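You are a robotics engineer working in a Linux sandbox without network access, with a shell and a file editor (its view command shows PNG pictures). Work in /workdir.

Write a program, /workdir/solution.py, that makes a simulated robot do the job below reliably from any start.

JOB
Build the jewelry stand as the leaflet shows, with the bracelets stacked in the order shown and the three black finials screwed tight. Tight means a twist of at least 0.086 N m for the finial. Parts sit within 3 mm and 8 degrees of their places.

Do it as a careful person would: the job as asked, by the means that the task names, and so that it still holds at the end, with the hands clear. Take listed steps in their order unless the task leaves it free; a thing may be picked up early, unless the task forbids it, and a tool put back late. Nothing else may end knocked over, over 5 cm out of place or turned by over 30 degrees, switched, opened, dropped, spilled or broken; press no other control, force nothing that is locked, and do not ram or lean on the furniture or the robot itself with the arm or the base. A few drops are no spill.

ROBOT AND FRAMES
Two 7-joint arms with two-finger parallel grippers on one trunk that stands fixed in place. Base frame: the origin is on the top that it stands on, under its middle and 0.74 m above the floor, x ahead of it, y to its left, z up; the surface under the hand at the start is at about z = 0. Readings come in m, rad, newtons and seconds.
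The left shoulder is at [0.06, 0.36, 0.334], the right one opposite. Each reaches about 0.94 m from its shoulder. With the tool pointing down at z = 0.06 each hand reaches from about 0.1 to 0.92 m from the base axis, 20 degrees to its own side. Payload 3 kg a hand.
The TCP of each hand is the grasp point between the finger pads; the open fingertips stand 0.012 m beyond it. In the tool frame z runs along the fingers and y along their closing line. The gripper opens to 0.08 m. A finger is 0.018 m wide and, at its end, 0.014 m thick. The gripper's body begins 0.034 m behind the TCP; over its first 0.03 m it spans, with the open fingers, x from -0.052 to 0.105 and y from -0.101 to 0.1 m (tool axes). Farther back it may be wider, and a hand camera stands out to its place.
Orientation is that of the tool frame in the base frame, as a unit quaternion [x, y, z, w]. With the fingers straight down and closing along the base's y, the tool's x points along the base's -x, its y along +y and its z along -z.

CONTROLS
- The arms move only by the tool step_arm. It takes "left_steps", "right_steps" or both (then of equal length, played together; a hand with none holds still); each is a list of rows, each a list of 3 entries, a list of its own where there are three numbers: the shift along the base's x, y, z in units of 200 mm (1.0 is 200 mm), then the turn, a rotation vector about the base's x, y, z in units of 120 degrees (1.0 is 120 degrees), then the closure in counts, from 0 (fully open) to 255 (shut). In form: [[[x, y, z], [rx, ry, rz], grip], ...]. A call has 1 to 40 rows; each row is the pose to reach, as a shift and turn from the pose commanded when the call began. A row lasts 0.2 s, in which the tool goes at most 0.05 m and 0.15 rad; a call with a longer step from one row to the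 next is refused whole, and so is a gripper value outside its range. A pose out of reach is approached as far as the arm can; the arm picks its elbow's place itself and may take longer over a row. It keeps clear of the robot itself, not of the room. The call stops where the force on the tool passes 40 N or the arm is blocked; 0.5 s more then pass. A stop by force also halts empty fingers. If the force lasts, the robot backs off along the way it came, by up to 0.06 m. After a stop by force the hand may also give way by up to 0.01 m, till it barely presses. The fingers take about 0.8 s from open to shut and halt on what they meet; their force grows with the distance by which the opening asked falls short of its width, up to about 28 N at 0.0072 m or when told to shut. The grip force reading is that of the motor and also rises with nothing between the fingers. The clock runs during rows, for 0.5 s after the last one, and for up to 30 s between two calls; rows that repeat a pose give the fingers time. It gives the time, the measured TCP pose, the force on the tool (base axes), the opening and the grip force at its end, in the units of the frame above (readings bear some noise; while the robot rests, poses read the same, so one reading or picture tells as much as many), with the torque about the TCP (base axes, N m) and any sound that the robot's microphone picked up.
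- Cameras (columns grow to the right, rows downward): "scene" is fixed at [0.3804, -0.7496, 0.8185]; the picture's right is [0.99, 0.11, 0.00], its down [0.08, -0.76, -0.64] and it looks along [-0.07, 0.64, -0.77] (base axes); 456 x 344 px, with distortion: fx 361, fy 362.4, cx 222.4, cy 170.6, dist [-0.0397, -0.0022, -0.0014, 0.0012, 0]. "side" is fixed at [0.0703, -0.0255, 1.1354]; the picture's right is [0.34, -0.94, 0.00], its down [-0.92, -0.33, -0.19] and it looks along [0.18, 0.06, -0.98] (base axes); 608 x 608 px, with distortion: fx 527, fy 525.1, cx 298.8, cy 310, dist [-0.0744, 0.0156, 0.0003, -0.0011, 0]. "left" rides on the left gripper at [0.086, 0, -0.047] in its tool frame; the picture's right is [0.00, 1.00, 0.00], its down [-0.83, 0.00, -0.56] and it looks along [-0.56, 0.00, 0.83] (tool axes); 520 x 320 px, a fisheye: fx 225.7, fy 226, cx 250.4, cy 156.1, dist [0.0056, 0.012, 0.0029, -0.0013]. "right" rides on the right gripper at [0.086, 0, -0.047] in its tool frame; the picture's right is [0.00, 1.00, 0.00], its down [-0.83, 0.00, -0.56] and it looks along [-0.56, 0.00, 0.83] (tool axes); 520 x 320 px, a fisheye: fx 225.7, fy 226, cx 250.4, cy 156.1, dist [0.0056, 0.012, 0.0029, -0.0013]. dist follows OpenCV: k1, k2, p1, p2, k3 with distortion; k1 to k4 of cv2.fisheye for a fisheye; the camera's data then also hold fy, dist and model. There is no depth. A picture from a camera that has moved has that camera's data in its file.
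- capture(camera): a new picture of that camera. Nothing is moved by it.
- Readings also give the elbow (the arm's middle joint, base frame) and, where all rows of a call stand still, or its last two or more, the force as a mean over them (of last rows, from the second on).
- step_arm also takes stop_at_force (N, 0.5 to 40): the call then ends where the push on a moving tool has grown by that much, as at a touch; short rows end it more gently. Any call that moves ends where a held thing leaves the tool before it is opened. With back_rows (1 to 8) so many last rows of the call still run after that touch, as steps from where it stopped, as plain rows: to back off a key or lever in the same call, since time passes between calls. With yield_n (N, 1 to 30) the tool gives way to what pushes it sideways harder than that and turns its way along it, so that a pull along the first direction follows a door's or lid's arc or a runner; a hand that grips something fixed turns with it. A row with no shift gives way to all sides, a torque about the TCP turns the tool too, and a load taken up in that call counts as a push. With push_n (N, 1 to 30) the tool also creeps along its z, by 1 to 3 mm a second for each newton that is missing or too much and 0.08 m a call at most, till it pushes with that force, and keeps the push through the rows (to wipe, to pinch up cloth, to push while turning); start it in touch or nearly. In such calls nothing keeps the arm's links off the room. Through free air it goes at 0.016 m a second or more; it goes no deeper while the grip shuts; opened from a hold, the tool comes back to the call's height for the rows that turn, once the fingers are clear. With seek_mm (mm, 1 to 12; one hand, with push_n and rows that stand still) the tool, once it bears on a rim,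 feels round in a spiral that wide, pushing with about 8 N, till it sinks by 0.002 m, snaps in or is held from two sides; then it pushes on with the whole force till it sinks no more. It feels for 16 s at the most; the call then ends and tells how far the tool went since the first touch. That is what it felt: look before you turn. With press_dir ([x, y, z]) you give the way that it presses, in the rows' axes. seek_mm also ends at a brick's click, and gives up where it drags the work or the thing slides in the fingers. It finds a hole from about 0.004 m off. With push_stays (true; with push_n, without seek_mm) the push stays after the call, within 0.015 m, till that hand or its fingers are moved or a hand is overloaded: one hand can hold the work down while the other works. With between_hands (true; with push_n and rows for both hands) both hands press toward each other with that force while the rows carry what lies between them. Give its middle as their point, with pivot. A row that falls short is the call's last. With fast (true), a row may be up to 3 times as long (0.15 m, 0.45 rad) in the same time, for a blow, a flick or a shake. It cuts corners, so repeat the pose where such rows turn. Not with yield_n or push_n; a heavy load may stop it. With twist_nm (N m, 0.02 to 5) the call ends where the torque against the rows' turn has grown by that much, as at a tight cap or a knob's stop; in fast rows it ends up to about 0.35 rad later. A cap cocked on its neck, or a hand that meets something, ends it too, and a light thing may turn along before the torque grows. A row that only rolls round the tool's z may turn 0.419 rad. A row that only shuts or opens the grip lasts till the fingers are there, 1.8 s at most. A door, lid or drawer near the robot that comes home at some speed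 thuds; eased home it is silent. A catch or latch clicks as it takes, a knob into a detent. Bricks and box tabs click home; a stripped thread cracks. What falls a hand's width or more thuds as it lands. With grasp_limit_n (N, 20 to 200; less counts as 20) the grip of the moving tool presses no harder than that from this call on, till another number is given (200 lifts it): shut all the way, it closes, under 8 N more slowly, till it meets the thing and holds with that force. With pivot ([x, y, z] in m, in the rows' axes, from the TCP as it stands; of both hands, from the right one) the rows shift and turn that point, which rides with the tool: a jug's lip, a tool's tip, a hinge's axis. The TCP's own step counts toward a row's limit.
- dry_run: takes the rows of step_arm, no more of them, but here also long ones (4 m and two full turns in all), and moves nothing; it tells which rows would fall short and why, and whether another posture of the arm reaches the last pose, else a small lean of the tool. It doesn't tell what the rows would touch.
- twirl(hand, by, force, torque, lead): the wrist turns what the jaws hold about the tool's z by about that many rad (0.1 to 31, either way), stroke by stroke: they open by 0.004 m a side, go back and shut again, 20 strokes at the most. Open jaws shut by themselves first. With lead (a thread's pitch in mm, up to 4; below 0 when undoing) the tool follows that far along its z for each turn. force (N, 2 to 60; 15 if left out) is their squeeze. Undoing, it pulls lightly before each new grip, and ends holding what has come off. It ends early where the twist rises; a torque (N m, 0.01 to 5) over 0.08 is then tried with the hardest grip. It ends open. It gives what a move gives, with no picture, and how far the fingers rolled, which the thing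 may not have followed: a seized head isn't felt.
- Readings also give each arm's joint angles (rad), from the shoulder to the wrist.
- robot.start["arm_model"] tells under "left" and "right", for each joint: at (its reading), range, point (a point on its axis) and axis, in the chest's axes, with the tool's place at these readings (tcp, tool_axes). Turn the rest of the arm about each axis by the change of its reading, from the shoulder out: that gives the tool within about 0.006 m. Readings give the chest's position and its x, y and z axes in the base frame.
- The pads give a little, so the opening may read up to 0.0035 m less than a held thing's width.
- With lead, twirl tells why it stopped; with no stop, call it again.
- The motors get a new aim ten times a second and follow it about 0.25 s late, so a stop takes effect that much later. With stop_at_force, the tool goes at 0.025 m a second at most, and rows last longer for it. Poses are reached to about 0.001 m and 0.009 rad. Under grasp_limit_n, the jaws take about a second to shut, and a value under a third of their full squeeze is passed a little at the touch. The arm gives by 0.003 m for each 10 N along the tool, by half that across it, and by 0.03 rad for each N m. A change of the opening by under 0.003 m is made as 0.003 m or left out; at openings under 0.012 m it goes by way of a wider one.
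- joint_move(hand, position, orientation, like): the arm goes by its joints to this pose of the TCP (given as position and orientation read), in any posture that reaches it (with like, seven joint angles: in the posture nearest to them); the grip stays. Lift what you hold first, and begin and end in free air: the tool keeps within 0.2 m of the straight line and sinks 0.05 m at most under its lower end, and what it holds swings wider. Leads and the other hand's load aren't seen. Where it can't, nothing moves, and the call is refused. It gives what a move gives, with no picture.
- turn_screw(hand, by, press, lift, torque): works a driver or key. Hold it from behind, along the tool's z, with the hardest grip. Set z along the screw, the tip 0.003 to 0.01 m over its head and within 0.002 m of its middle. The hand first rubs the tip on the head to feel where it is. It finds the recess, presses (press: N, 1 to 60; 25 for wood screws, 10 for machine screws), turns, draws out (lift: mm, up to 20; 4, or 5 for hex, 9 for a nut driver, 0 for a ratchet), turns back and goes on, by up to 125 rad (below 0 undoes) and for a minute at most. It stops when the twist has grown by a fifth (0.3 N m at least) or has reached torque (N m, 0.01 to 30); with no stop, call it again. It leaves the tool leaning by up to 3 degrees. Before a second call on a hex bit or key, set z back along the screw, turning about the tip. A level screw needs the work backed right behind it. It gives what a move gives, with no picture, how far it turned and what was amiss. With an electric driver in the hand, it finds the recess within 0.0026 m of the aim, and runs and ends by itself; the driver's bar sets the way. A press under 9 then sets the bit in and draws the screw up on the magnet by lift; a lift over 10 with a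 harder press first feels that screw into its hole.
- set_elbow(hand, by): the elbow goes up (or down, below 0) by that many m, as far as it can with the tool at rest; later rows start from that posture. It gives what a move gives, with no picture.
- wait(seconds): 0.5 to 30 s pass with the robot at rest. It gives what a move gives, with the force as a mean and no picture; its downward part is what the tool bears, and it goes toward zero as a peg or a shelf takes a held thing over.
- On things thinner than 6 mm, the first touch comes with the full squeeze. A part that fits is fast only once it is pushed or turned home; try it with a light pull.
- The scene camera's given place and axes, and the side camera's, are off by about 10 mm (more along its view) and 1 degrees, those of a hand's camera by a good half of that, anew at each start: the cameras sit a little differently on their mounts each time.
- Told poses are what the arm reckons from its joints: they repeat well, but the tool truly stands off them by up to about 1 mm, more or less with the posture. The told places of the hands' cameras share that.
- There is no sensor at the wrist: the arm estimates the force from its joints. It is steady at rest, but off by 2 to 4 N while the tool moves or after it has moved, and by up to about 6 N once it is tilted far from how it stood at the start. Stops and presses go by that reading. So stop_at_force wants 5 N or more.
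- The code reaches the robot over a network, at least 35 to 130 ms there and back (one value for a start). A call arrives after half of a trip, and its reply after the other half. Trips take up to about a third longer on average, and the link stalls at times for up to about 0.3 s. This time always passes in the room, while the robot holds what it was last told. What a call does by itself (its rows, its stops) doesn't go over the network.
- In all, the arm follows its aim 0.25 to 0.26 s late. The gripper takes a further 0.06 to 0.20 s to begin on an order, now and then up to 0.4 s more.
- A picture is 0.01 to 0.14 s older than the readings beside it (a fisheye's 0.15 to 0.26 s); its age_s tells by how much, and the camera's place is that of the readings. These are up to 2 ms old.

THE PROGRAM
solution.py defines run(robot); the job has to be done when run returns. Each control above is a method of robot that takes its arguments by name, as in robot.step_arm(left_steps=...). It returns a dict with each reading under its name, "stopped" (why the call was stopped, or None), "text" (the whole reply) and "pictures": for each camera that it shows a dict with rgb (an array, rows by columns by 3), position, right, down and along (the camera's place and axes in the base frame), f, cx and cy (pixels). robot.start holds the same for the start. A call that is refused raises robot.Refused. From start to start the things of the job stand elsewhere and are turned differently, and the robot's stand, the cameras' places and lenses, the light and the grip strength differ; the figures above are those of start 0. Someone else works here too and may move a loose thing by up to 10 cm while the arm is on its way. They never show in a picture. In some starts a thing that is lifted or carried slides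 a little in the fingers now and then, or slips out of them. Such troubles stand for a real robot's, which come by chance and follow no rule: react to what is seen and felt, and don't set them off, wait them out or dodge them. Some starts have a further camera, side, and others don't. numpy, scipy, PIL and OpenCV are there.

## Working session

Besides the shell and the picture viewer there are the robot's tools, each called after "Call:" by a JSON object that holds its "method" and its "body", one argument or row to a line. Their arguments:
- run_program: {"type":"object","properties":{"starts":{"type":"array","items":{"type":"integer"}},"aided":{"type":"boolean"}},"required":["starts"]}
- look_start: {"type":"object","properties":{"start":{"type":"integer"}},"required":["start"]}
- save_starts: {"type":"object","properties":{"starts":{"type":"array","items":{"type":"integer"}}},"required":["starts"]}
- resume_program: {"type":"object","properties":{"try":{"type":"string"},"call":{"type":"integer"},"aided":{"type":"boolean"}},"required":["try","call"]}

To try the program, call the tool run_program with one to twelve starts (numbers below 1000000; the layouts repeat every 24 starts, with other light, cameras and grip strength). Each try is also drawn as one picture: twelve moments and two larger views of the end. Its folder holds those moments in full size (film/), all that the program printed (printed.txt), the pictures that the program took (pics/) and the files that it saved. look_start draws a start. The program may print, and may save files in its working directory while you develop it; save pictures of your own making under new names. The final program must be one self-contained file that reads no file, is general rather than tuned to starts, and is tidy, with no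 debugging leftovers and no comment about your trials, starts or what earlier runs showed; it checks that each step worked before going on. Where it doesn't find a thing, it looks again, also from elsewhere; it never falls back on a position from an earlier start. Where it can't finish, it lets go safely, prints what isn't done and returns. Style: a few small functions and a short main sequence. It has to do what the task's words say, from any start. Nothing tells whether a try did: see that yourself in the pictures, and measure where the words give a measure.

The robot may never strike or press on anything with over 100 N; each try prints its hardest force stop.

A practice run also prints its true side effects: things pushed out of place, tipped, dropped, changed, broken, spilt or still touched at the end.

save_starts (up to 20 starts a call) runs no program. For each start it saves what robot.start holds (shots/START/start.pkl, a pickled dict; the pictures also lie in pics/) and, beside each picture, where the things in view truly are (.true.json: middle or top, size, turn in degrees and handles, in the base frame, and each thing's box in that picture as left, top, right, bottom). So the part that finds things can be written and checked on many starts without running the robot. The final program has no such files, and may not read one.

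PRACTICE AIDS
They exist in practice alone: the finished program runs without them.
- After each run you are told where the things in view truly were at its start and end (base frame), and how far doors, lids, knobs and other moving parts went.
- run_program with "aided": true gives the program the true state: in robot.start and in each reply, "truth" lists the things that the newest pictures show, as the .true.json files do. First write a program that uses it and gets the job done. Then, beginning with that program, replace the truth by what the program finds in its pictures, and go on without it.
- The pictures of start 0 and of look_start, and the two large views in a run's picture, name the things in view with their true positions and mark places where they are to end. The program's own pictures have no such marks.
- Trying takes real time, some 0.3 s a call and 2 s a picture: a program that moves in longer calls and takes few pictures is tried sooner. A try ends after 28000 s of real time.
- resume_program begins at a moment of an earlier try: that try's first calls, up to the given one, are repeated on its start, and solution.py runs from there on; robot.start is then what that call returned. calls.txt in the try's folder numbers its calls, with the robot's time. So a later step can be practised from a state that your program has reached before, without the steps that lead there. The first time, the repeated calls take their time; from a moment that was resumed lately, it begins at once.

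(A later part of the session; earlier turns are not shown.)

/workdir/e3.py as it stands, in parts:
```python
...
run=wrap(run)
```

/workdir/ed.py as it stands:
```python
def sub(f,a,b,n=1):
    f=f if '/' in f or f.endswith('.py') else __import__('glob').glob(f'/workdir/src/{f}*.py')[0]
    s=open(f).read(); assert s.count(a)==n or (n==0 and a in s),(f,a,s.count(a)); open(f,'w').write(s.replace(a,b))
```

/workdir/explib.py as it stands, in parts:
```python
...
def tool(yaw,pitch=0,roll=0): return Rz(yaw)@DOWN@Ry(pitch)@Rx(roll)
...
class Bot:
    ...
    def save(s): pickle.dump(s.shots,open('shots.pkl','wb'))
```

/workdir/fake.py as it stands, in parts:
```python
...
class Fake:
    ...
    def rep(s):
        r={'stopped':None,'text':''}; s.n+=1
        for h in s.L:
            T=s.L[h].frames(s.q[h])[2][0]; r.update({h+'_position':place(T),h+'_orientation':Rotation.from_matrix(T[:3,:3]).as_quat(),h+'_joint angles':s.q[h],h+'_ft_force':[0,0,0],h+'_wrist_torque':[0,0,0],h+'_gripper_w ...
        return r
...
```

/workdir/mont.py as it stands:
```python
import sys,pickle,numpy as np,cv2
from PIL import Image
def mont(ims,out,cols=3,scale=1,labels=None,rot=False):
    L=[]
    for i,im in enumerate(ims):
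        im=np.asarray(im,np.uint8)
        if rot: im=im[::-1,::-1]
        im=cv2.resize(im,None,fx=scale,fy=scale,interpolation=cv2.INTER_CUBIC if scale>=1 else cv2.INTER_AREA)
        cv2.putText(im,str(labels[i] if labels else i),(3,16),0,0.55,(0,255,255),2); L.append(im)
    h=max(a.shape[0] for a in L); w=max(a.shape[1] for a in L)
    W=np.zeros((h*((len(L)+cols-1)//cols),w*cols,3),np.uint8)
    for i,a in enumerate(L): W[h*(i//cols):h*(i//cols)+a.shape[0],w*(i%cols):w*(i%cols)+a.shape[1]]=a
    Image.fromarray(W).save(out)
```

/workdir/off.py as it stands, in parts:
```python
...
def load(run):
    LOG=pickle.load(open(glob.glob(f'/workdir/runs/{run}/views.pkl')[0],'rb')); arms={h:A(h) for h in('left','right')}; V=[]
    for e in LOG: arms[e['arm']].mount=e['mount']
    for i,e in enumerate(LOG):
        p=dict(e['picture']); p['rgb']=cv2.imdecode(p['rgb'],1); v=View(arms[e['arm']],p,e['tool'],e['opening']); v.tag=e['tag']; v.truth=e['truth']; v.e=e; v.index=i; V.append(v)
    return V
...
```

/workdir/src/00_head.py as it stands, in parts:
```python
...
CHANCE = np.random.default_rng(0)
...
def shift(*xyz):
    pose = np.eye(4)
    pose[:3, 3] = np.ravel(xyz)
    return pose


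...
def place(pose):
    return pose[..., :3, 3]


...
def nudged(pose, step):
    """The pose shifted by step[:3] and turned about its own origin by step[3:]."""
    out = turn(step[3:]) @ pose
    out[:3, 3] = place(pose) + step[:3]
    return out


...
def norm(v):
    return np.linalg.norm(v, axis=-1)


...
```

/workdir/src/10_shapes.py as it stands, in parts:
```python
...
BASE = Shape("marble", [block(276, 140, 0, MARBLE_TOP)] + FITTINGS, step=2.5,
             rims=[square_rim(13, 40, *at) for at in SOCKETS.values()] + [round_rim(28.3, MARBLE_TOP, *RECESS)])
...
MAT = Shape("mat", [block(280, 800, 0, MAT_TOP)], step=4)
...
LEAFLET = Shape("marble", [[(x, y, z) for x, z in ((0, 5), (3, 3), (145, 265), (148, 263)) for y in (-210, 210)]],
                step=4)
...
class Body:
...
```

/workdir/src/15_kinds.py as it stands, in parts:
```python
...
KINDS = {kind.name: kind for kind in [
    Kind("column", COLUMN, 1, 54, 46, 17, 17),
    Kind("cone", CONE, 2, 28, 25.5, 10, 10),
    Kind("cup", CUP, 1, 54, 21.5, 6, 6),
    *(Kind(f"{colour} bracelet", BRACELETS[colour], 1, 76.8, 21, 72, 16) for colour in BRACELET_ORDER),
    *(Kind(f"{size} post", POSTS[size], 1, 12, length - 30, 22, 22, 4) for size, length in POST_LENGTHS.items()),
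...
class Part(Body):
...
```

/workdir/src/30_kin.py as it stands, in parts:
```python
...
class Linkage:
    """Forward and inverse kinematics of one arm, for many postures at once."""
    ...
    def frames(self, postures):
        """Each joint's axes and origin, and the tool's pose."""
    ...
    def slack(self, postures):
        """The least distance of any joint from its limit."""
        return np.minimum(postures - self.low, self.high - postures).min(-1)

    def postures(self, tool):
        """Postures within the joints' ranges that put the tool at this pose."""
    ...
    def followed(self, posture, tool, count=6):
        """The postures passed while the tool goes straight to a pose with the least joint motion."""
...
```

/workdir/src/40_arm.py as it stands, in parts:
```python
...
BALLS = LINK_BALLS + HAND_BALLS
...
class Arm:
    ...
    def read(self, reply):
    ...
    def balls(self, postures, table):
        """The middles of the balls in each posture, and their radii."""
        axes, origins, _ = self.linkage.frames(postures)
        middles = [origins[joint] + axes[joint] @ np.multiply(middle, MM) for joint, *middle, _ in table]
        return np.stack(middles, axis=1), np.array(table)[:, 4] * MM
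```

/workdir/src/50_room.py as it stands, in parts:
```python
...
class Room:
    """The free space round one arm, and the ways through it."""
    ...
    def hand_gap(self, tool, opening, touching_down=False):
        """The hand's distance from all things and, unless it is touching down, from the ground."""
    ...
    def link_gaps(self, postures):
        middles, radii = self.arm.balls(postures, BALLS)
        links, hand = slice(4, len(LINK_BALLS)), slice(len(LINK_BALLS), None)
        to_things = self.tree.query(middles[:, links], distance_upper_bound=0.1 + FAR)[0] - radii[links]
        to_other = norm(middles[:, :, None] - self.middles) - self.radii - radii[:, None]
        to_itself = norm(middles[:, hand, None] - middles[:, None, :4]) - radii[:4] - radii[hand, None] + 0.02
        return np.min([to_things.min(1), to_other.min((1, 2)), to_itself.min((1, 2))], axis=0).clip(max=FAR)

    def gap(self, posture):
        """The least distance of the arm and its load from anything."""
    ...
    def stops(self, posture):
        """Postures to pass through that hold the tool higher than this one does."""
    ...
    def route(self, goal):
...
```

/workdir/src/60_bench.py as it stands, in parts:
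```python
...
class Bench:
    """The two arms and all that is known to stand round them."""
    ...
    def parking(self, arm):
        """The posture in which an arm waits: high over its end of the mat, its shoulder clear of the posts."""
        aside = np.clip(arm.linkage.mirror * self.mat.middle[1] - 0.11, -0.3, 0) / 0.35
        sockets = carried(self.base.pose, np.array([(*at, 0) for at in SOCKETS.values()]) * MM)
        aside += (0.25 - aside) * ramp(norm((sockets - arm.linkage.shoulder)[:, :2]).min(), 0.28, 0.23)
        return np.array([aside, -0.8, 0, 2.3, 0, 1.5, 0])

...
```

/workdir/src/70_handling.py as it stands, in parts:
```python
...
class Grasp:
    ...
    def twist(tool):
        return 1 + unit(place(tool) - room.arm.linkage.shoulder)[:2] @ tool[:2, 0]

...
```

View /workdir/runs/024_start47/film.png

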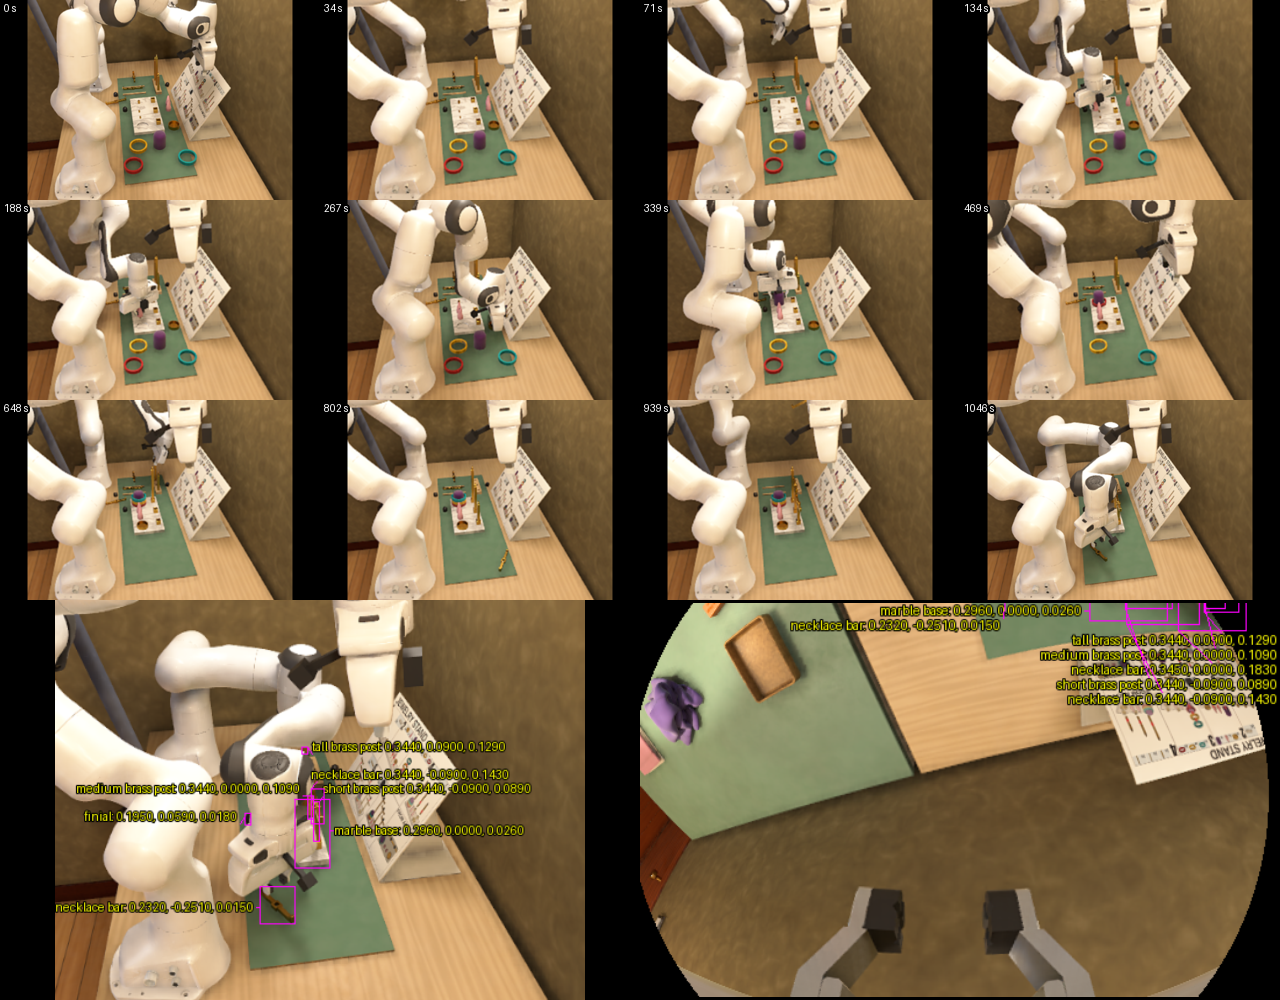

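```bash
cd /workdir && grep -h '!! refused' runs/02[1-4]_*/printed.txt | tr -s ' ' | cut -c1-170; grep -c 'refused' runs/024_*/printed.txt | tr '\n' ' '; cat off.py fake.py rs.py ed.py; cat t3.py | head -60
```

```text
 !! refused left [ 0.77 0.93 0.37 1.48 -0.85 2.55 -3.46] [-0.46 -0.8 0. 2.3 0. 1.5 0. ] [-0.12 -0.82 -0.2 2.3 -0.17 1.52 0.18]
 !! refused left [ 0.77 0.95 0.38 1.46 -0.85 2.56 -3.46] [-0.46 -0.8 0. 2.3 0. 1.5 0. ] [-0.13 -0.82 -0.2 2.3 -0.17 1.52 0.18]
 !! refused left [ 0.26 -0.8 -0.01 2.68 -0. 1.26 0.56] [ 0.79 0.94 0.34 1.47 -0.84 2.54 -3.47] [ 0.8 0.94 0.33 1.47 -0.83 2.54 -3.48]
 !! refused left [ 0.78 0.95 0.37 1.47 -0.85 2.56 -3.46] [-0.46 -0.8 0. 2.3 0. 1.5 0. ] [-0.12 -0.82 -0.2 2.3 -0.18 1.52 0.19]
 !! refused left [ 0.26 -0.8 -0.01 2.68 -0.01 1.26 0.56] [ 0.79 0.94 0.34 1.48 -0.84 2.55 -3.47] [ 0.8 0.93 0.33 1.48 -0.84 2.55 -3.48]
 !! refused left [ 0.77 0.94 0.37 1.47 -0.84 2.56 -3.46] [-0.46 -0.8 0. 2.3 0. 1.5 0. ] [-0.12 -0.82 -0.2 2.3 -0.17 1.52 0.19]
 !! refused left [ 0.27 -0.8 -0.01 2.68 -0.01 1.26 0.56] [ 0.79 0.94 0.34 1.48 -0.84 2.55 -3.47] [ 0.8 0.93 0.33 1.48 -0.84 2.54 -3.48]
 !! refused left [ 0.79 0.93 0.35 1.48 -0.84 2.55 -3.47] [-0.46 -0.8 0. 2.3 0. 1.5 0. ] [-0.1 -0.83 -0.21 2.3 -0.18 1.52 0.2 ]
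 !! refused left [ 0.18 -0.55 -0.03 2.46 0.07 1.41 0.43] [ 0.79 0.94 0.35 1.47 -0.84 2.55 -3.47] [ 0.71 0.97 0.46 1.46 -0.88 2.6 -3.42]
 !! refused left [ 0.69 0.97 0.48 1.46 -0.88 2.61 -3.41] [-0.46 -0.8 0. 2.3 0. 1.5 0. ] [-0.22 -0.81 -0.14 2.3 -0.12 1.51 0.13]
 !! refused left [ 0.26 -0.8 0. 2.68 0. 1.26 0.56] [ 0.79 0.94 0.34 1.48 -0.84 2.55 -3.47] [ 0.8 0.94 0.34 1.48 -0.84 2.55 -3.47]
 !! refused left [ 0.79 0.94 0.35 1.47 -0.84 2.55 -3.46] [-0.46 -0.8 0. 2.3 0. 1.5 0. ] [-0.1 -0.83 -0.21 2.3 -0.18 1.52 0.19]
 !! refused left [ 0.28 -0.68 0.05 2.61 0.04 1.22 1.13] [ 0.8 0.94 0.34 1.48 -0.84 2.54 -3.47] [ 0.75 0.95 0.41 1.47 -0.86 2.57 -3.44]
 !! refused left [ 0.72 0.96 0.45 1.46 -0.88 2.59 -3.43] [-0.46 -0.8 0. 2.3 0. 1.5 0. ] [-0.19 -0.82 -0.16 2.3 -0.14 1.51 0.15]
 !! refused left [ 0.77 0.95 0.37 1.47 -0.85 2.56 -3.45] [-0.46 -0.8 0. 2.3 0. 1.5 0. ] [-0.12 -0.82 -0.2 2.3 -0.17 1.52 0.18]
 !! refused left [ 0.27 -0.8 -0.01 2.68 -0.01 1.26 0.56] [ 0.79 0.94 0.34 1.48 -0.84 2.55 -3.47] [ 0.8 0.93 0.33 1.48 -0.83 2.54 -3.48]
 !! refused left [ 0.03 -0.3 -0.02 1.8 -0.01 1.64 -3.55] [-0.26 0.3 1.14 2.29 -0.4 0.77 -3.56] [ 0.41 0.14 0.47 2.3 -0.1 0.72 -3.78]
 !! refused left [ 0.03 -0.3 -0.02 1.8 -0.01 1.64 -3.55] [-0.12 0.42 1.08 1.98 -0.44 1. -3.55] [ 0.42 0.24 0.47 2. -0.14 0.94 -3.75]
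 !! refused left [ 0.03 -0.23 -0.02 1.57 -0.01 1.81 -3.55] [-0.26 0.3 1.14 2.29 -0.4 0.77 -3.56] [ 0.42 0.14 0.45 2.3 -0.09 0.72 -3.78]
 !! refused left [ 0.03 -0.23 -0.02 1.57 -0.01 1.81 -3.55] [-0.12 0.42 1.08 1.98 -0.44 1. -3.55] [ 0.44 0.24 0.46 2. -0.13 0.94 -3.75]
 !! refused left [ 0.05 -0.48 -0.03 1.61 -0.01 2.01 -3.53] [-0.26 0.3 1.14 2.29 -0.4 0.77 -3.56] [ 0.4 0.14 0.48 2.3 -0.1 0.72 -3.77]
 !! refused left [ 0.05 -0.48 -0.03 1.61 -0.01 2.01 -3.53] [-0.12 0.42 1.08 1.98 -0.44 1. -3.55] [ 0.41 0.24 0.49 2. -0.14 0.94 -3.75]
 !! refused left [ 0.15 -0.24 -0.1 1.3 -0.06 2.07 -3.56] [-0.26 0.3 1.14 2.29 -0.4 0.77 -3.56] [ 0.52 0.13 0.36 2.3 -0.07 0.72 -3.79]
 !! refused left [ 0.15 -0.24 -0.1 1.3 -0.06 2.07 -3.56] [-0.12 0.42 1.08 1.98 -0.44 1. -3.55] [ 0.52 0.23 0.37 2. -0.1 0.94 -3.77]
 !! refused left [ 0.6 -0.3 -0. 1.8 0. 1.64 -3.56] [-0.26 0.3 1.14 2.29 -0.4 0.77 -3.56] [ 0.69 0.13 0.18 2.3 -0.04 0.72 -3.82]
 !! refused left [ 0.6 -0.3 -0. 1.8 0. 1.64 -3.56] [-0.12 0.42 1.08 1.98 -0.44 1. -3.55] [ 0.69 0.22 0.19 2. -0.05 0.93 -3.81]
 !! refused left [ 0.6 -0.23 -0. 1.56 0. 1.81 -3.56] [-0.26 0.3 1.14 2.29 -0.4 0.77 -3.56] [ 0.7 0.13 0.18 2.3 -0.04 0.72 -3.82]
 !! refused left [ 0.6 -0.23 -0. 1.56 0. 1.81 -3.56] [-0.12 0.42 1.08 1.98 -0.44 1. -3.55] [ 0.7 0.22 0.19 2. -0.05 0.93 -3.81]
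 !! refused left [-0.4 -0.03 0.11 2.94 -0.44 0.58 -0.28] [ 0.6 -0.3 0. 1.8 0. 1.64 -0.01] [ 0.02 -0.34 0.45 1.8 0.15 1.65 -0.14]
 !! refused left [ 1.83 0.38 -1.17 2.99 0.75 -0.38 -1.85] [ 0.73 -0.26 0.4 2.33 1. 0.44 1.03] [ 1.63 -0.27 -0.46 2.38 0.6 0.29 1.29]
 !! refused left [ 1.2 0.19 -0.71 2.79 -0.39 0.06 1.14] [ 1.33 -0.25 -0.36 2.92 -0.23 0.66 -3.22] [ 1.35 -0.25 -0.39 2.92 -0.24 0.66 -3.21]
 !! refused right [ 1.02 0.13 0.14 2.43 0.08 0.79 -2.84] [ 0.86 0.61 0.43 1.77 -0.12 0.68 -0.85] [ 1.28 0.57 -0.04 1.76 0.28 0.7 -1.1 ]
 !! refused left [-0.69 0.13 -0.02 2.84 -0.23 0.94 -0.07] [ 0. -0.5 0. 2.3 0. 1.34 -0.07] [-0.32 -0.52 0.26 2.3 0.13 1.35 -0.19]
 !! refused left [-0.17 -0.8 -0.01 2.3 -0. 1.5 0.01] [ 0.11 0.05 -0.06 2.93 0.02 0.16 0.12] [-0.08 0.05 0.12 2.93 -0.04 0.16 0.16]
 !! refused left [-0.3 -0.8 -0.01 2.3 -0.01 1.5 0.01] [ 0.13 0.19 -0.02 2.62 0.01 0.33 0.12] [-0.11 0.2 0.19 2.62 -0.12 0.33 0.22]
 !! refused right [ 0.3 -0.5 0.22 2.13 0.89 1.55 -1.66] [ 1.05 0.48 -0.65 2.86 0.37 -0.41 0.66] [ 1.29 0.61 -1.03 2.86 -0.27 -0.4 1.23]
 !! refused right [ 0.3 -0.5 0.22 2.13 0.89 1.55 -1.66] [ 1.34 0.43 -1. 2.7 0.48 -0.12 0.48] [ 0.92 0.25 -0.91 2.55 -1.42 0.08 2. ]
 !! refused right [ 0.3 -0.5 0.22 2.13 0.89 1.55 -1.66] [ 1.58 0.34 -1.13 2.89 0.67 -0.21 0.37] [ 0.77 0.02 -0.76 2.72 -1.72 0.24 2.21]
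 !! refused left [-1.19 0.01 0.7 2.94 -0.21 0.76 -0.06] [ 0. -0.5 0. 2.3 0. 1.34 0.04] [-0.77 -0.63 0.6 2.29 0.35 1.41 -0.29]
 !! refused right [ 1.36 -0.62 -0.78 2.96 -0.81 0.39 -2.85] [ 0.57 0.2 0.11 2.96 -0.31 -0.39 -3.2 ] [-0.57 0.25 1.28 2.5 -2.99 -0.05 -0.53]
 !! refused right [ 1.54 -0.56 -0.81 2.71 -0.63 0.53 -2.94] [ 0.57 0.2 0.11 2.96 -0.31 -0.39 -3.2 ] [ 1.34 0.29 -0.76 2.89 -0.84 -0.48 -2.7 ]
 !! refused right [-0.3 -0.8 -0.01 2.3 -0. 1.5 0. ] [-0. 0.05 -0.01 2.8 0. 0.29 -0.14] [-0.13 0.05 0.11 2.8 -0.02 0.29 -0.13]
 !! refused left [0.88 0.33 0.27 1.83 0.3 1.18 1. ] [ 1.06 0.65 0.24 1.87 -0.24 0.65 -2.72] [ 0.66 0.79 0.69 1.84 -0.7 0.78 -2.44]
runs/024_start32/printed.txt:2 runs/024_start35/printed.txt:0 runs/024_start36/printed.txt:1 runs/024_start37/printed.txt:0 runs/024_start38/printed.txt:0 runs/024_start41/printed.txt:0 runs/024_start42/printed.txt:0 runs/024_start43/printed.txt:4 runs/024_start44/printed.txt:1 runs/024_start45/printed.txt:0 runs/024_start46/printed.txt:2 runs/024_start47/printed.txt:2 import glob,pickle,time,sys
exec(''.join(open(f).read() for f in sorted(glob.glob('/workdir/src/[0-8]*.py'))))
from mont import mont
np.set_printoptions(precision=1,suppress=True,linewidth=170)
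class A:
    def __init__(s,n): s.name=n; s.mount=np.array([[0,-.827,-.5622,.0858],[1,0,0,0],[0,-.5622,.827,-.0472],[0,0,0,1]])
def oldviews(run,arms):
    V=[]
    for p in pickle.load(open(f'/workdir/runs/{run}/shots.pkl','rb')):
        h=p['cam']
        if h not in arms: continue
        T=shift(p['read'][h+'_position']); T[:3,:3]=Rotation.from_quat(p['read'][h+'_orientation']).as_matrix()
        V.append(View(arms[h],p,T,p['read'][h+'_gripper_width']))
    return V
def overlay(v,bodies,k=2,crop=None,size=380):
    im=cv2.resize(np.uint8(v.picture['rgb']),None,fx=k,fy=k,interpolation=cv2.INTER_CUBIC)
    for b in bodies:
        P=carried(b.pose,b.shape.edges_seen(carried(inv(b.pose),place(v.eye)),False)[0]); P=P[v.sees(P)]
        for u in ((v.pixels(P)+.5)*k-.5).round().astype(int): im[u[1]:u[1]+1+k//5,u[0]:u[0]+1+k//5]=(0,0,255) if k<3 else (0,255,255)
    if crop is not None:
        uv=v.pixels(crop.skin).clip([0,0],[520,320]); c=(uv.min(0)+uv.max(0))*k/2; r=int((np.ptp(uv,axis=0).max()/2+10)*k)
        im=cv2.resize(cv2.getRectSubPix(im,(2*r,2*r),tuple(map(float,c))),(size,size),interpolation=cv2.INTER_AREA)
    return im
def load(run):
    LOG=pickle.load(open(glob.glob(f'/workdir/runs/{run}/views.pkl')[0],'rb')); arms={h:A(h) for h in('left','right')}; V=[]
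    for e in LOG: arms[e['arm']].mount=e['mount']
    for i,e in enumerate(LOG):
        p=dict(e['picture']); p['rgb']=cv2.imdecode(p['rgb'],1); v=View(arms[e['arm']],p,e['tool'],e['opening']); v.tag=e['tag']; v.truth=e['truth']; v.e=e; v.index=i; V.append(v)
    return V
def benchof(v):
    b=Bench.__new__(Bench); b.loose=[]; b.fitted=[]; b.leaflets=[]; b.letdowns=[]
    for n,pose,f in v.e['bodies']:
        if n=='mat': b.mat=Body(MAT,pose)
        elif n=='leaflet': b.leaflets.append(Body(LEAFLET,pose))
        elif n=='base': b.base=Body(BASE,pose)
        else: (b.fitted if f else b.loose).append(Part(KINDS[n],pose))
    return b
# kinematic stand-in for the robot, for planning tests
from off import *
import json
class Fake:
    class Refused(Exception): pass
    def __init__(s,n):
        s.start=pickle.load(open(f'/workdir/shots/{n}/start.pkl','rb')); s.L={h:Linkage(s.start['arm_model'][h],s.start['chest position']) for h in('left','right')}
        s.q={h:np.array(s.start[h+'_joint angles']) for h in s.L}; s.w={h:.08 for h in s.L}; s.t=0; s.n=0; s.minw=0
    def rep(s):
        r={'stopped':None,'text':''}; s.n+=1
        for h in s.L:
            T=s.L[h].frames(s.q[h])[2][0]; r.update({h+'_position':place(T),h+'_orientation':Rotation.from_matrix(T[:3,:3]).as_quat(),h+'_joint angles':s.q[h],h+'_ft_force':[0,0,0],h+'_wrist_torque':[0,0,0],h+'_gripper_width':s.w[h]})
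        return r
    def wait(s,seconds): s.t+=seconds; return s.rep()
    def capture(s,camera): return s.start
    def joint_move(s,hand,position,orientation,like): s.t+=1+1.28*abs(like-s.q[hand]).max(); s.q[hand]=np.array(like); return s.rep()
    def step_arm(s,**k):
        for h in s.L:
            T=s.L[h].frames(s.q[h])[2][0]
            for a,b,g in k.get(h+'_steps',[]):
                s.q[h]=s.L[h].followed(s.q[h],nudged(T,np.r_[np.multiply(a,.2),np.multiply(b,120*DEG)]),1)[-1]; s.w[h]=max(s.minw,.08*(1-g/255)); s.t+=.2
                if s.L[h].slack(s.q[h])<0: print('!! joint limit',h)
        s.t+=.5; return s.rep()
def truth(n):
    T={}
    for f in glob.glob(f'/workdir/shots/{n}/pics/*.true.json'):
        for t in json.load(open(f))['things']: T[(t['name'],tuple(t['centre']))]=t
    return list(T.values())
def setup(n):
    r=Fake(n); b=Bench(r); cols=list(BRACELET_ORDER)
    for t in truth(n):
        nm=t['name']; R=turn(t['yaw']*DEG*Z); c=np.array(t['centre'])
        if nm=='marble base': b.base=Body(BASE,shift(c)@R@shift(-BASE.middle)); continue
        k=KINDS[cols.pop()+' bracelet' if nm=='resin bracelet' else nm.replace('brass ','') if 'post' in nm else nm.split()[-1]]
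        if k.name=='tall post': b.mat=Body(MAT,shift(c[0]-.085,c[1]-.255,0))
        if t['tilt']>12: R=R@turn(t['tilt']*DEG*X)
        p=Part(k,shift(c)@R@shift(-k.shape.middle)); b.loose.append(p)
    b.leaflets=[Body(LEAFLET,b.mat.pose@shift(.163,[-50,22,51,-10,-5,40,50,20,-10,-50,41,128,30,0,0,-13,-70,0,10,0,-50,20,0,0][n]*MM,0))]
    for a in b.arms:
        a.slide(shift(-0.02, 0, 0.38 - a.tool[2, 3]) @ a.tool, 0.04); a.slide(shift(0.37, a.tool[1, 3], 0.36) @ downward(0, 34 * DEG), 0.04)
    return r,b
# rs.py RUN VIEW : writes res.py (STATE at that view) and prints the call number to resume from
import sys,pickle,base64,re
run,i=sys.argv[1],int(sys.argv[2]); L=pickle.load(open(f'runs/{run}/views.pkl','rb')); e=L[i]
if 'model' not in e:
    s=pickle.load(open('shots/%s/start.pkl'%run.split('start')[1],'rb')); e['model']={k:s[k] for k in('arm_model','chest position')}
    e['mounts']=[[x['mount'] for x in L if x['arm']==h][-1] for h in('left','right')]; e['load']=[None,None]
open('res.py','w').write('STATE=%r\n'%base64.b64encode(pickle.dumps({k:e[k] for k in('model','mounts','load','bodies')})))
print([l for l in open(f'runs/{run}/calls.txt') if 'capture' in l][i-len(L)][:80])
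def sub(f,a,b,n=1):
    f=f if '/' in f or f.endswith('.py') else __import__('glob').glob(f'/workdir/src/{f}*.py')[0]
    s=open(f).read(); assert s.count(a)==n or (n==0 and a in s),(f,a,s.count(a)); open(f,'w').write(s.replace(a,b))
from fake import *
import io,contextlib,off
for n in map(int,sys.argv[1:]):
    r,b=setup(n); t=time.time(); out=[]
    for seat in (s for step in leaflet(b) for s in step):
        k=seat.kind; ps=[p for p in b.loose if p.kind is k]
        if not ps: continue
        p=ps[0]; o=k.name[:4]; arm=b.arms[0]
        try:
          with contextlib.redirect_stdout(io.StringIO()):
            for i in range(4):
                arm,p,_=choose(b,ps,seat) or choose(b,ps,seat,True) or Room(b,arm).travel(None); o+=arm.name[0].upper(); make_way(b,arm)
                g,q,direct=plan_take(Room(b,arm,p),p,seat,False)[1] or plan_take(Room(b,arm,p),p,seat,True)[1] or Room(b,arm).travel(None); arm.grip(g.opening); Room(b,arm).travel(q); arm.slide(g.tool); arm.load,arm.hold=p,g.hold; arm.grip(k.width*MM); arm.slide(g.hover)
                pit=round(np.arcsin(g.tool[2,0])/DEG); o+=('p%d'%pit if pit else '')+('o%d'%(g.hold[0,3]*1000) if k.name=='bar' and abs(g.hold[0,3])>.012 else '')+('w%d'%(g.opening*1000) if g.opening>(k.width+14)*MM else '')
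                room=Room(b,arm)
                pose,q=plan_seat(room,k,g.hold,seat)[1] if direct else plan_rest(room,k,g.hold,seat)
                room.travel(q); h=arm.tool; arm.slide(pose@inv(g.hold)); arm.load=None; arm.grip(min(.08,k.width*MM+.01)); arm.slide(h)
                if direct: break
                o+='[%d,%d l%d]'%(*p.middle[:2]*1000,lean(p.pose)/DEG); p.pose=b.upright(p); p.moves+=1
        except Trouble as e: o+=' !!%s %s load %s gap %.1f'%(e,p.middle*1000,bool(arm.load),Room(b,arm).gap(arm.joints)*1000); arm.load=None
        p.pose=seat.home; b.loose.remove(p); b.fitted.append(p)
        if len(o)>5: out.append(o)
    print(n,'sim %.0f cpu %.0f'%(r.t,time.time()-t),*out,flush=True)
```

```bash
cd /workdir && cat >> fake.py <<'E'
def state(run,i):
    e=pickle.load(open(f'/workdir/runs/{run}/views.pkl','rb'))[i]; r=Fake(int(run.split('start')[1])%24); r.start.update(e['model'])
    r.L={h:Linkage(r.start['arm_model'][h],r.start['chest position']) for h in r.L}
    for h,q in zip(('left','right'),e['joints']): r.q[h]=np.array(q)
    r.w[e['arm']]=e['opening']; b=Bench(r)
    for n,pose,f in e['bodies']:
        if n=='mat': b.mat=Body(MAT,pose)
        elif n=='leaflet': b.leaflets.append(Body(LEAFLET,pose))
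        elif n=='base': b.base=Body(BASE,pose)
        else: (b.fitted if f else b.loose).append(Part(KINDS[n],pose))
    for a,m,l in zip(b.arms,e['mounts'],e['load']):
        a.mount=m; a.read(r.rep()); a.hover=a.tool
        if l: a.load=b.loose[l[0]]; a.hold,a.gripped,_,a.hover=l[1:]; a.closure=255; r.minw=a.opening
    return r,b
E
cat > t5.py <<'E'
from fake import *
np.set_printoptions(precision=2)
r,b=state('024_start47',153); a=b.arms[0]; room=Room(b,a); L=a.linkage
print(a.joints,b.arms[1].joints,[x.linkage.shoulder for x in b.arms])
print('gap',room.gap(a.joints),'hand',room.hand_gap(a.tool,a.opening),'links',room.link_gaps(a.joints))
plan=np.array([1.06,0.65,0.24,1.87,-0.24,0.65,-2.72]); print('plan',room.link_gaps(plan),room.hand_gap(L.frames(plan)[2][0],a.opening))
for dz in (-.008,.01,.03,.06,.15):
    q=L.followed(a.joints,shift(dz*Z)@a.tool)[-1]; print(dz,q,room.link_gaps(q),room.hand_gap(L.frames(q)[2][0],a.opening),L.slack(q))
print(len(room.stops(a.joints)))
try: print(room.route(b.parking(a)))
except Trouble as t: print(t)
E
python3 t5.py; grep -n 'step_arm\|joint_move' runs/024_start47/calls.txt | tail -22 | cut -c1-100 | head -12
```

```text
[ 0.64  0.8   0.71  1.83 -0.7   0.8  -2.38] [-0.3  -0.8  -0.01  2.3  -0.01  1.5   0.01] [array([0.06, 0.36, 0.33]), array([ 0.06, -0.36,  0.33])]
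gap 0.01061422163248062 hand 0.01061422163248062 links [0.03]
plan [0.03] 0.01254302793741226
-0.008 [ 0.65  0.81  0.7   1.83 -0.72  0.79 -2.38] [0.03] 0.009814195051789282 0.9173321460486569
0.01 [ 0.63  0.78  0.72  1.84 -0.69  0.81 -2.39] [0.03] 0.01133107179403305 0.949824478741908
0.03 [ 0.61  0.74  0.75  1.84 -0.67  0.84 -2.4 ] [0.03] 0.012426642417907714 0.984914898926153
0.06 [ 0.58  0.69  0.79  1.85 -0.63  0.88 -2.42] [0.03] 0.014612396895885466 1.0355405030708251
0.15 [ 0.51  0.56  0.9   1.82 -0.5   1.02 -2.49] [-0.02] -0.02142526656389236 1.152883629239962
8
[[ 0.32  0.4   0.95  2.32 -0.54  0.66 -2.43]
 [ 0.08  0.14  1.22  2.3  -0.18  0.81 -2.68]
 [ 0.   -0.5   0.    2.3   0.    1.34  0.  ]
 [-0.31 -0.8   0.    2.3   0.    1.5   0.  ]]
682:682 1006.6 s step_arm
683:683 1007.4 s step_arm
684:684 1010.7 s step_arm
685:685 1011.5 s step_arm
686:686 1014.7 s step_arm
687:687 1015.5 s step_arm
688:688 1018.5 s step_arm
689:689 1019.3 s step_arm
690:690 1022.4 s step_arm
691:691 1023.2 s step_arm
692:692 1026.2 s step_arm
693:693 1027.0 s step_arm
```

```bash
cd /workdir && ls runs/024_start47/film runs/024_start47/pics | tail -30 | tr '\n' ' '; sed -n 668,682p runs/024_start47/calls.txt | cut -c1-200; cat >> t5.py <<'E'
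print('right tcp',place(b.arms[1].tool), b.arms[1].tool[:3,:3])
m,rad=a.balls(a.joints,BALLS); print(np.c_[m[0],rad,room.tree.query(m[0])[0]-rad, (norm(m[0][:,None]-room.middles)-room.radii).min(1)-rad].round(3))
print(np.c_[room.middles,room.radii].round(3))
E
python3 t5.py | tail -42
```

```text
651_left.json 651_left.png 655_left.json 655_left.png 662_left.json 662_left.png 667_left.json 667_left.png 670_left.json 670_left.png 673_left.json 673_left.png 676_left.json 676_left.png 680_left.json 680_left.png 685_left.json 685_left.png 690_left.json 690_left.png 698_left.json 698_left.png 701_left.json 701_left.png 704_left.json 704_left.png 707_left.json 707_left.png 732_left.json 732_left.png 668 988.0 s step_arm
669 989.0 s step_arm
670 990.0 s step_arm
671 991.0 s step_arm
672 992.0 s step_arm
673 993.0 s step_arm
674 994.0 s step_arm
675 995.1 s wait
676 995.2 s capture
677 997.7 s step_arm
678 998.5 s step_arm
679 999.3 s step_arm
680 1002.5 s step_arm
681 1003.4 s step_arm
682 1006.6 s step_arm
 [ 0.08  0.14  1.22  2.3  -0.18  0.81 -2.68]
 [ 0.   -0.5   0.    2.3   0.    1.34  0.  ]
 [-0.31 -0.8   0.    2.3   0.    1.5   0.  ]]
right tcp [ 0.37 -0.46  0.53] [[-0.94  0.31  0.14]
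 [ 0.31  0.95 -0.04]
 [-0.14  0.   -0.99]]
[[ 0.1   0.41  0.33  0.07 -0.    0.56]
 [ 0.02  0.31  0.33  0.07 -0.    0.47]
 [ 0.12  0.31  0.41  0.07  0.08  0.47]
 [ 0.18  0.27  0.48  0.07  0.17  0.46]
 [ 0.28  0.17  0.49  0.07  0.2   0.39]
 [ 0.2   0.14  0.53  0.07  0.24  0.35]
 [ 0.28  0.03  0.48  0.07  0.19  0.28]
 [ 0.27 -0.03  0.42  0.07  0.16  0.2 ]
 [ 0.26 -0.09  0.36  0.09  0.1   0.11]
 [ 0.3  -0.17  0.28  0.06  0.08  0.13]
 [ 0.19 -0.16  0.28  0.06  0.12  0.06]
 [ 0.23 -0.25  0.32  0.06  0.1   0.03]
 [ 0.23 -0.25  0.24  0.06  0.09  0.06]
 [ 0.29 -0.21  0.14  0.06  0.03  0.17]
 [ 0.23 -0.25  0.14  0.06  0.07  0.12]
 [ 0.18 -0.29  0.14  0.06  0.01  0.08]
 [ 0.28 -0.33  0.14  0.04  0.08  0.16]
 [ 0.23 -0.25  0.09  0.06  0.02  0.16]]
[[ 0.08 -0.3   0.33  0.07]
 [ 0.04 -0.42  0.33  0.07]
 [-0.01 -0.34  0.41  0.07]
 [-0.08 -0.32  0.48  0.07]
 [-0.09 -0.26  0.61  0.07]
 [-0.12 -0.36  0.61  0.07]
 [-0.01 -0.34  0.7   0.07]
 [ 0.07 -0.37  0.71  0.07]
 [ 0.16 -0.39  0.71  0.09]
 [ 0.27 -0.37  0.72  0.06]
 [ 0.24 -0.48  0.72  0.06]
 [ 0.34 -0.45  0.77  0.06]
 [ 0.34 -0.45  0.7   0.06]
 [ 0.34 -0.52  0.6   0.06]
 [ 0.36 -0.46  0.6   0.06]
 [ 0.38 -0.39  0.6   0.06]
 [ 0.27 -0.43  0.58  0.04]
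 [ 0.37 -0.46  0.55  0.06]]
```

```bash
cd /workdir && ls runs/024_start47/film; grep -n -A8 '^FEET' src/10_shapes.py; grep -n -A3 '^WALLS\|^RACKS\|^LEAFLET' src/10_shapes.py; python3 - <<'E'
from PIL import Image
im=Image.open('/workdir/runs/024_start47/film.png').crop((55,600,585,1000)).resize((1325,1000),Image.LANCZOS); im.save('/tmp/a.png')
E
```

```text
00_0s.png
01_34s.png
02_71s.png
03_134s.png
04_188s.png
05_267s.png
06_339s.png
07_469s.png
08_648s.png
09_802s.png
10_939s.png
11_1046s.png
125:FEET = Shape("robot", [lathed([(74, 0), (74, 30), (58, 140), (58, 260)], 60, y)
126-                       + block(170, 170, 0, 30, -10, y) for y in (-360, 360)]
127-             + [lathed([(50, 0), (50, 60)], 30), block(130, 50, 60, 130, 20),
128-                block(60, 60, 130, 131, 0) + block(60, 60, 900, 901, -250)], step=6)
129-FINGER = Shape("robot", [block(21, 17, -7, 13.5, 0, 7), block(21, 12, -8, -7, 0, 10) + block(24, 25, -36, -20, 0, 15)])
130-PALM = Shape("robot", [block(50, 210, -35, -33) + block(66, 210, -100, -60)], step=10)
131-
132-
133-@dataclass(eq=False)
118:RACKS = Shape("wood", [block(33, 148, MAT_TOP, 24, 85, 255)]
119-              + [block(130, 8, MAT_TOP, 14, -50, y) for y in (205, 275)], step=2)
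120:WALLS = Shape("wall", [block(1000, 10, 0, 900, -100, 650), block(10, 1300, 0, 900, 370)], step=12)
121:LEAFLET = Shape("marble", [[(x, y, z) for x, z in ((0, 5), (3, 3), (145, 265), (148, 263)) for y in (-210, 210)]],
122-                step=4)
123-
124-# The robot's fixed parts: the feet of its arms and the camera mast between them.
```

View /tmp/a.png

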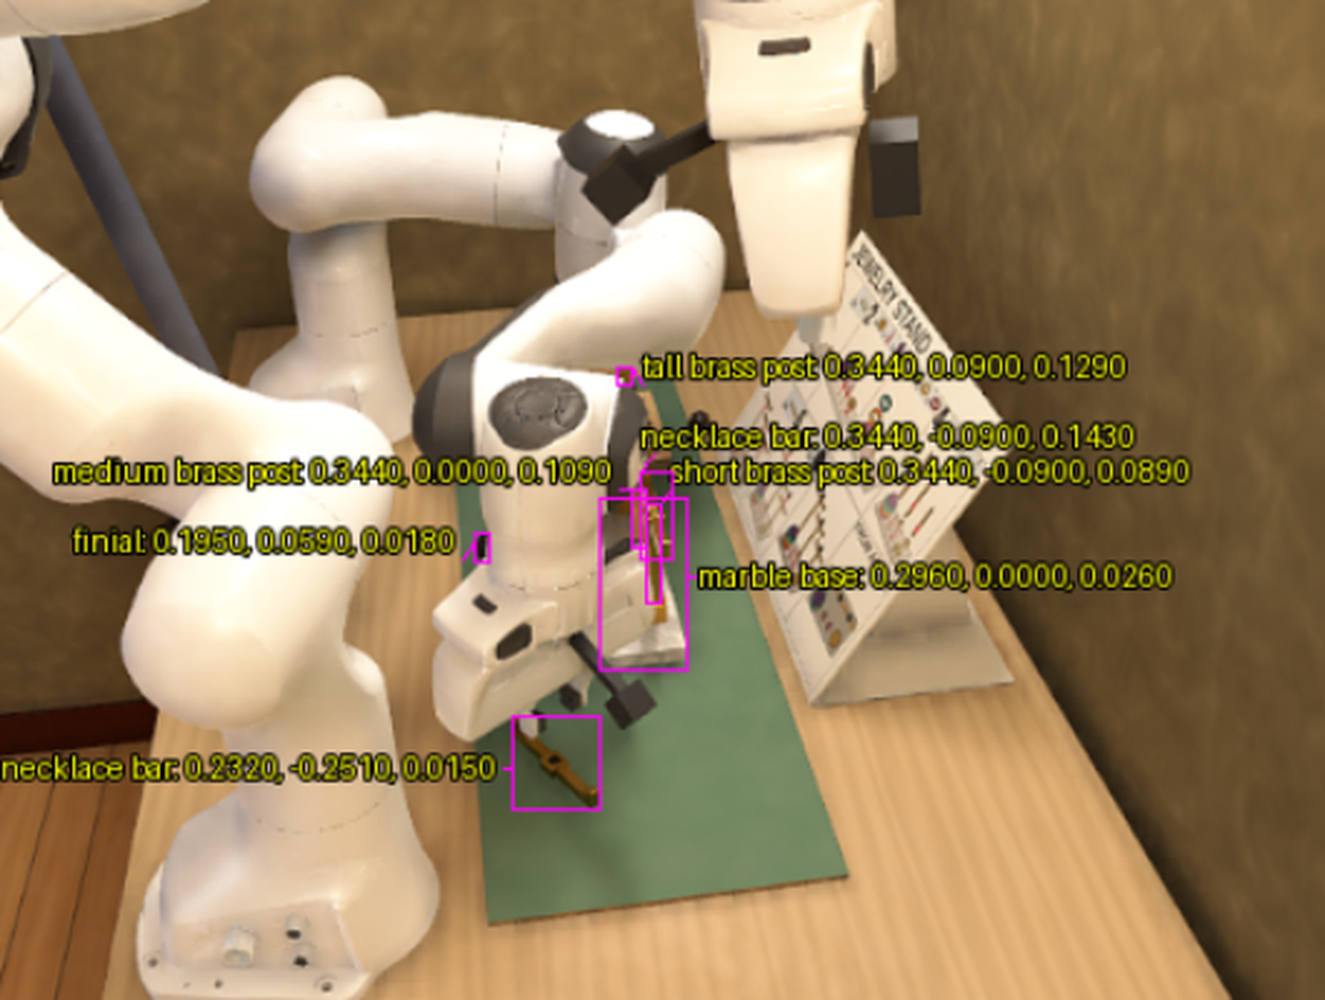

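```bash
cd /workdir && cat > t6.py <<'E'
from fake import *
import re
np.set_printoptions(precision=2)
for d in sorted(glob.glob('runs/02[14]_*')):
    run=d.split('/')[1]; Lg=pickle.load(open(d+'/views.pkl','rb')); r,b=state(run,-1); rows=[]
    for i,e in enumerate(Lg):
        k=e['arm']=='right'; a,o=b.arms[k],b.arms[1-k]
        (m,),rad=a.balls(e['joints'][k],BALLS); (mo,),_=o.balls(e['joints'][1-k],BALLS)
        D=norm(m[:,None]-mo)-rad-rad[:,None]; rows.append((round(D.min()*1000),i,np.unravel_index(D.argmin(),D.shape),round(1000*norm((place(e['tool'])-o.linkage.shoulder)[:2]))))
    print(run,*['%d(v%d b%d-%d r%d)'%(x[0],x[1],*x[2],x[3]) for x in sorted(rows)[:4]], len(re.findall("robot's body",open(d+'/printed.txt').read())))
E
python3 t6.py; grep -h "would meet" runs/0[12]*/printed.txt | sed 's/.*##//' | cut -c1-210 | head -20
```

```text
021_start0 31(v164 b11-1 r207) 32(v163 b11-1 r207) 41(v162 b9-1 r197) 49(v113 b10-0 r227) 0
021_start10 13(v158 b11-1 r275) 15(v120 b11-0 r206) 16(v121 b11-0 r206) 29(v161 b11-1 r273) 0
021_start16 32(v127 b10-0 r223) 32(v130 b10-0 r234) 33(v135 b10-0 r240) 33(v169 b10-0 r222) 0
021_start2 23(v163 b11-1 r212) 28(v62 b10-0 r209) 32(v64 b10-0 r245) 32(v65 b10-0 r245) 0
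021_start3 15(v117 b11-1 r204) 15(v118 b11-1 r203) 16(v115 b9-1 r205) 19(v113 b9-1 r199) 0
021_start4 23(v58 b11-0 r208) 25(v100 b11-0 r202) 25(v116 b11-0 r203) 25(v132 b11-0 r203) 0
021_start7 18(v75 b11-0 r160) 19(v134 b10-0 r222) 24(v77 b11-0 r165) 24(v78 b11-0 r165) 0
021_start9 28(v61 b10-0 r224) 29(v60 b10-0 r224) 37(v117 b11-1 r226) 37(v170 b10-0 r225) 0
024_start32 26(v8 b16-1 r256) 28(v62 b15-1 r210) 29(v60 b15-1 r211) 34(v67 b9-1 r211) 0
024_start35 33(v117 b11-1 r214) 51(v120 b9-1 r227) 51(v121 b9-1 r226) 67(v119 b9-1 r193) 0
024_start36 28(v58 b11-0 r205) 29(v48 b10-0 r157) 30(v49 b10-0 r156) 31(v60 b10-0 r245) 0
024_start37 25(v56 b10-0 r198) 27(v55 b10-0 r199) 28(v110 b10-0 r252) 32(v138 b11-0 r209) 0
024_start38 30(v48 b10-0 r178) 31(v49 b10-0 r178) 32(v122 b10-0 r218) 37(v97 b10-0 r225) 0
024_start41 25(v125 b11-1 r210) 28(v124 b11-1 r210) 29(v123 b9-1 r222) 36(v97 b10-0 r223) 0
024_start42 27(v19 b9-1 r285) 30(v20 b11-1 r312) 30(v21 b8-1 r313) 42(v36 b9-1 r267) 0
024_start43 16(v60 b11-0 r157) 16(v70 b11-0 r150) 16(v262 b11-0 r326) 17(v69 b11-0 r150) 0
024_start44 37(v26 b9-1 r280) 43(v64 b9-1 r268) 55(v27 b9-1 r342) 57(v28 b9-1 r343) 0
024_start45 18(v53 b11-0 r251) 24(v48 b11-0 r193) 24(v49 b11-0 r193) 47(v64 b15-1 r270) 0
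024_start46 28(v129 b11-1 r235) 30(v60 b10-0 r228) 31(v61 b10-0 r228) 48(v58 b10-0 r201) 0
024_start47 20(v150 b10-0 r228) 22(v149 b11-0 r206) 27(v148 b10-0 r208) 32(v153 b11-0 r205) 1
left hand out of reach, approached as far as the arm can: row 13 (row 13: the arm would meet the robot's body; short by 0.005 m and 0.0 rad)
 left step_arm t994 v153 left hand out of reach, approached as far as the arm can: row 2 (row 2: the arm would meet the robot's body; short by 0.003 m and 0.052 rad) | left joints allow a turn about the tool's 
```

```bash
cd /workdir && cat > t5.py <<'E'
from fake import *
np.set_printoptions(precision=2)
r,b=state('024_start47',153); a=b.arms[0]; room=Room(b,a); L=a.linkage
Q=L.postures(a.tool)
for q in Q[np.argsort(Q[:,0])][::3]:
    el=L.frames(q)[1][3][0]; d=el-[0.3804,-0.7496,0.8185]; z=d@[-.07,.64,-.77]
    print(q,'gap %.0f'%(room.link_gaps(q)[0]*1000),el,'px',int((222+361*(d@[.99,.11,0])/z)*2.9),int((170+362*(d@[.08,-.76,-.64])/z)*2.9))
E
python3 t5.py
```

```text
[-2.86 -1.28 -1.89  1.77 -1.32  1.22 -2.14] gap 30 [0.34 0.2  0.4 ] px 711 -20
[-2.66 -0.93 -2.23  1.81 -0.92  0.91 -2.27] gap 30 [0.28 0.17 0.48] px 646 -112
[-2.47 -0.77 -2.47  1.84 -0.66  0.78 -2.41] gap 30 [0.24 0.15 0.51] px 588 -149
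[-2.27 -0.69 -2.7   1.86 -0.43  0.7  -2.54] gap 30 [0.2  0.14 0.53] px 536 -168
[-1.52 -0.66  2.8   1.86  0.34  0.68 -3.03] gap -6 [0.07 0.1  0.54] px 365 -164
[-1.32 -0.73  2.58  1.84  0.56  0.74 -3.16] gap -19 [0.04 0.09 0.52] px 317 -143
[-1.12 -0.85  2.34  1.82  0.81  0.84 -3.29] gap -30 [-0.01  0.09  0.5 ] px 267 -108
[-0.93 -1.08  2.07  1.79  1.12  1.04 -3.43] gap -41 [-0.06  0.08  0.45] px 217 -39
[ 0.35  1.11  1.11  1.79 -1.15  1.07 -2.18] gap 30 [0.32 0.19 0.44] px 688 -64
[ 0.55  0.87  0.82  1.82 -0.83  0.86 -2.32] gap 30 [0.26 0.16 0.5 ] px 626 -127
[ 0.74  0.74  0.59  1.84 -0.58  0.75 -2.45] gap 30 [0.22 0.15 0.52] px 571 -157
[ 0.94  0.67  0.37  1.86 -0.36  0.69 -2.58] gap 30 [0.19 0.14 0.53] px 520 -172
[ 1.14  0.63  0.16  1.87 -0.15  0.66 -2.72] gap 24 [0.15 0.12 0.54] px 472 -178
[ 1.35  0.63 -0.06  1.87  0.06  0.65 -2.85] gap 11 [0.12 0.12 0.54] px 426 -176
[ 1.56  0.65 -0.27  1.86  0.27  0.67 -2.98] gap -2 [0.09 0.11 0.54] px 380 -168
[ 1.76  0.7  -0.49  1.85  0.49  0.72 -3.12] gap -14 [0.05 0.1  0.53] px 333 -151
[ 1.95  0.8  -0.72  1.83  0.72  0.8  -3.25] gap -27 [0.01 0.09 0.51] px 284 -122
[ 2.15  0.98 -0.97  1.8   1.    0.96 -3.38] gap -38 [-0.04  0.08  0.47] px 233 -68
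```

```bash
cd /workdir && python3 - <<'E'
from ed import sub
sub('50','''        """Postures that lead by small steps from a tight spot up into free air."""
        linkage, stops = self.arm.linkage, [posture]
''','''        """Postures that lead by small steps from a tight spot up into free air, untwisting the arm."""
        linkage, stops = self.arm.linkage, [posture]
''')
sub('50','''            onward = linkage.followed(stops[-1], nudged(tool, step), 2)[-1]
            if (tool[2, 3] < 0.42 and linkage.slack(onward) > 0.04 and abs(onward[[2, 4]]).max() < 1.2
''','''            untwisted = stops[-1] * (1 - 0.3 * CHANCE.random() * np.isin(range(7), (2, 4)))
            onward = linkage.followed(untwisted, nudged(tool, step), 2)[-1]
            if (tool[2, 3] < 0.42 and linkage.slack(onward) > 0.04 and twist(onward) < max(1.2, twist(stops[-1]))
''')
sub('50','(abs(postures[:, [2, 4]]) < 1.2).all(1)','(twist(postures) < 1.2)')
sub('30','''class Linkage:''','''def twist(postures):
    """How far the upper arm or the forearm is turned about its length."""
    return abs(postures[..., [2, 4]]).max(-1)


class Linkage:''')
sub('70','def twist(tool)','def averted(tool)'); sub('70','0.5 * twist(pose','0.5 * averted(pose')
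E
cat > t5.py <<'E'
from fake import *
np.set_printoptions(precision=2)
r,b=state('024_start47',153); a=b.arms[0]; room=Room(b,a); L=a.linkage; q=a.joints; T=a.tool
for k in range(60):
    q=L.followed(q+[0,0,0,0,-.1,0,0],T,3)[-1]; el=L.frames(q)[1][3][0]
    if el[2]<.36 and k%2==0 and L.slack(q)>0:
        a.joints=q; t=time.time()
        try: n=len(room.route(b.parking(a)))
        except Trouble as e: n=e
        print(q,el,'%.0f'%(1000*room.gap(q)),n,'%.1f s'%(time.time()-t))
E
python3 t5.py
```

```text
[ 0.23  1.49  1.41  1.77 -1.51  1.4  -2.12] [0.35 0.21 0.35] 11 3 0.7 s
[ 0.23  1.54  1.45  1.77 -1.56  1.45 -2.11] [0.35 0.21 0.33] 11 3 0.9 s
[ 0.22  1.6   1.49  1.77 -1.61  1.5  -2.11] [0.35 0.21 0.32] 11 3 0.7 s
[ 0.22  1.66  1.52  1.77 -1.66  1.55 -2.12] [0.35 0.21 0.3 ] -1 3 0.9 s
[ 0.21  1.72  1.56  1.77 -1.71  1.6  -2.12] [0.35 0.21 0.29] -14 3 0.9 s
```

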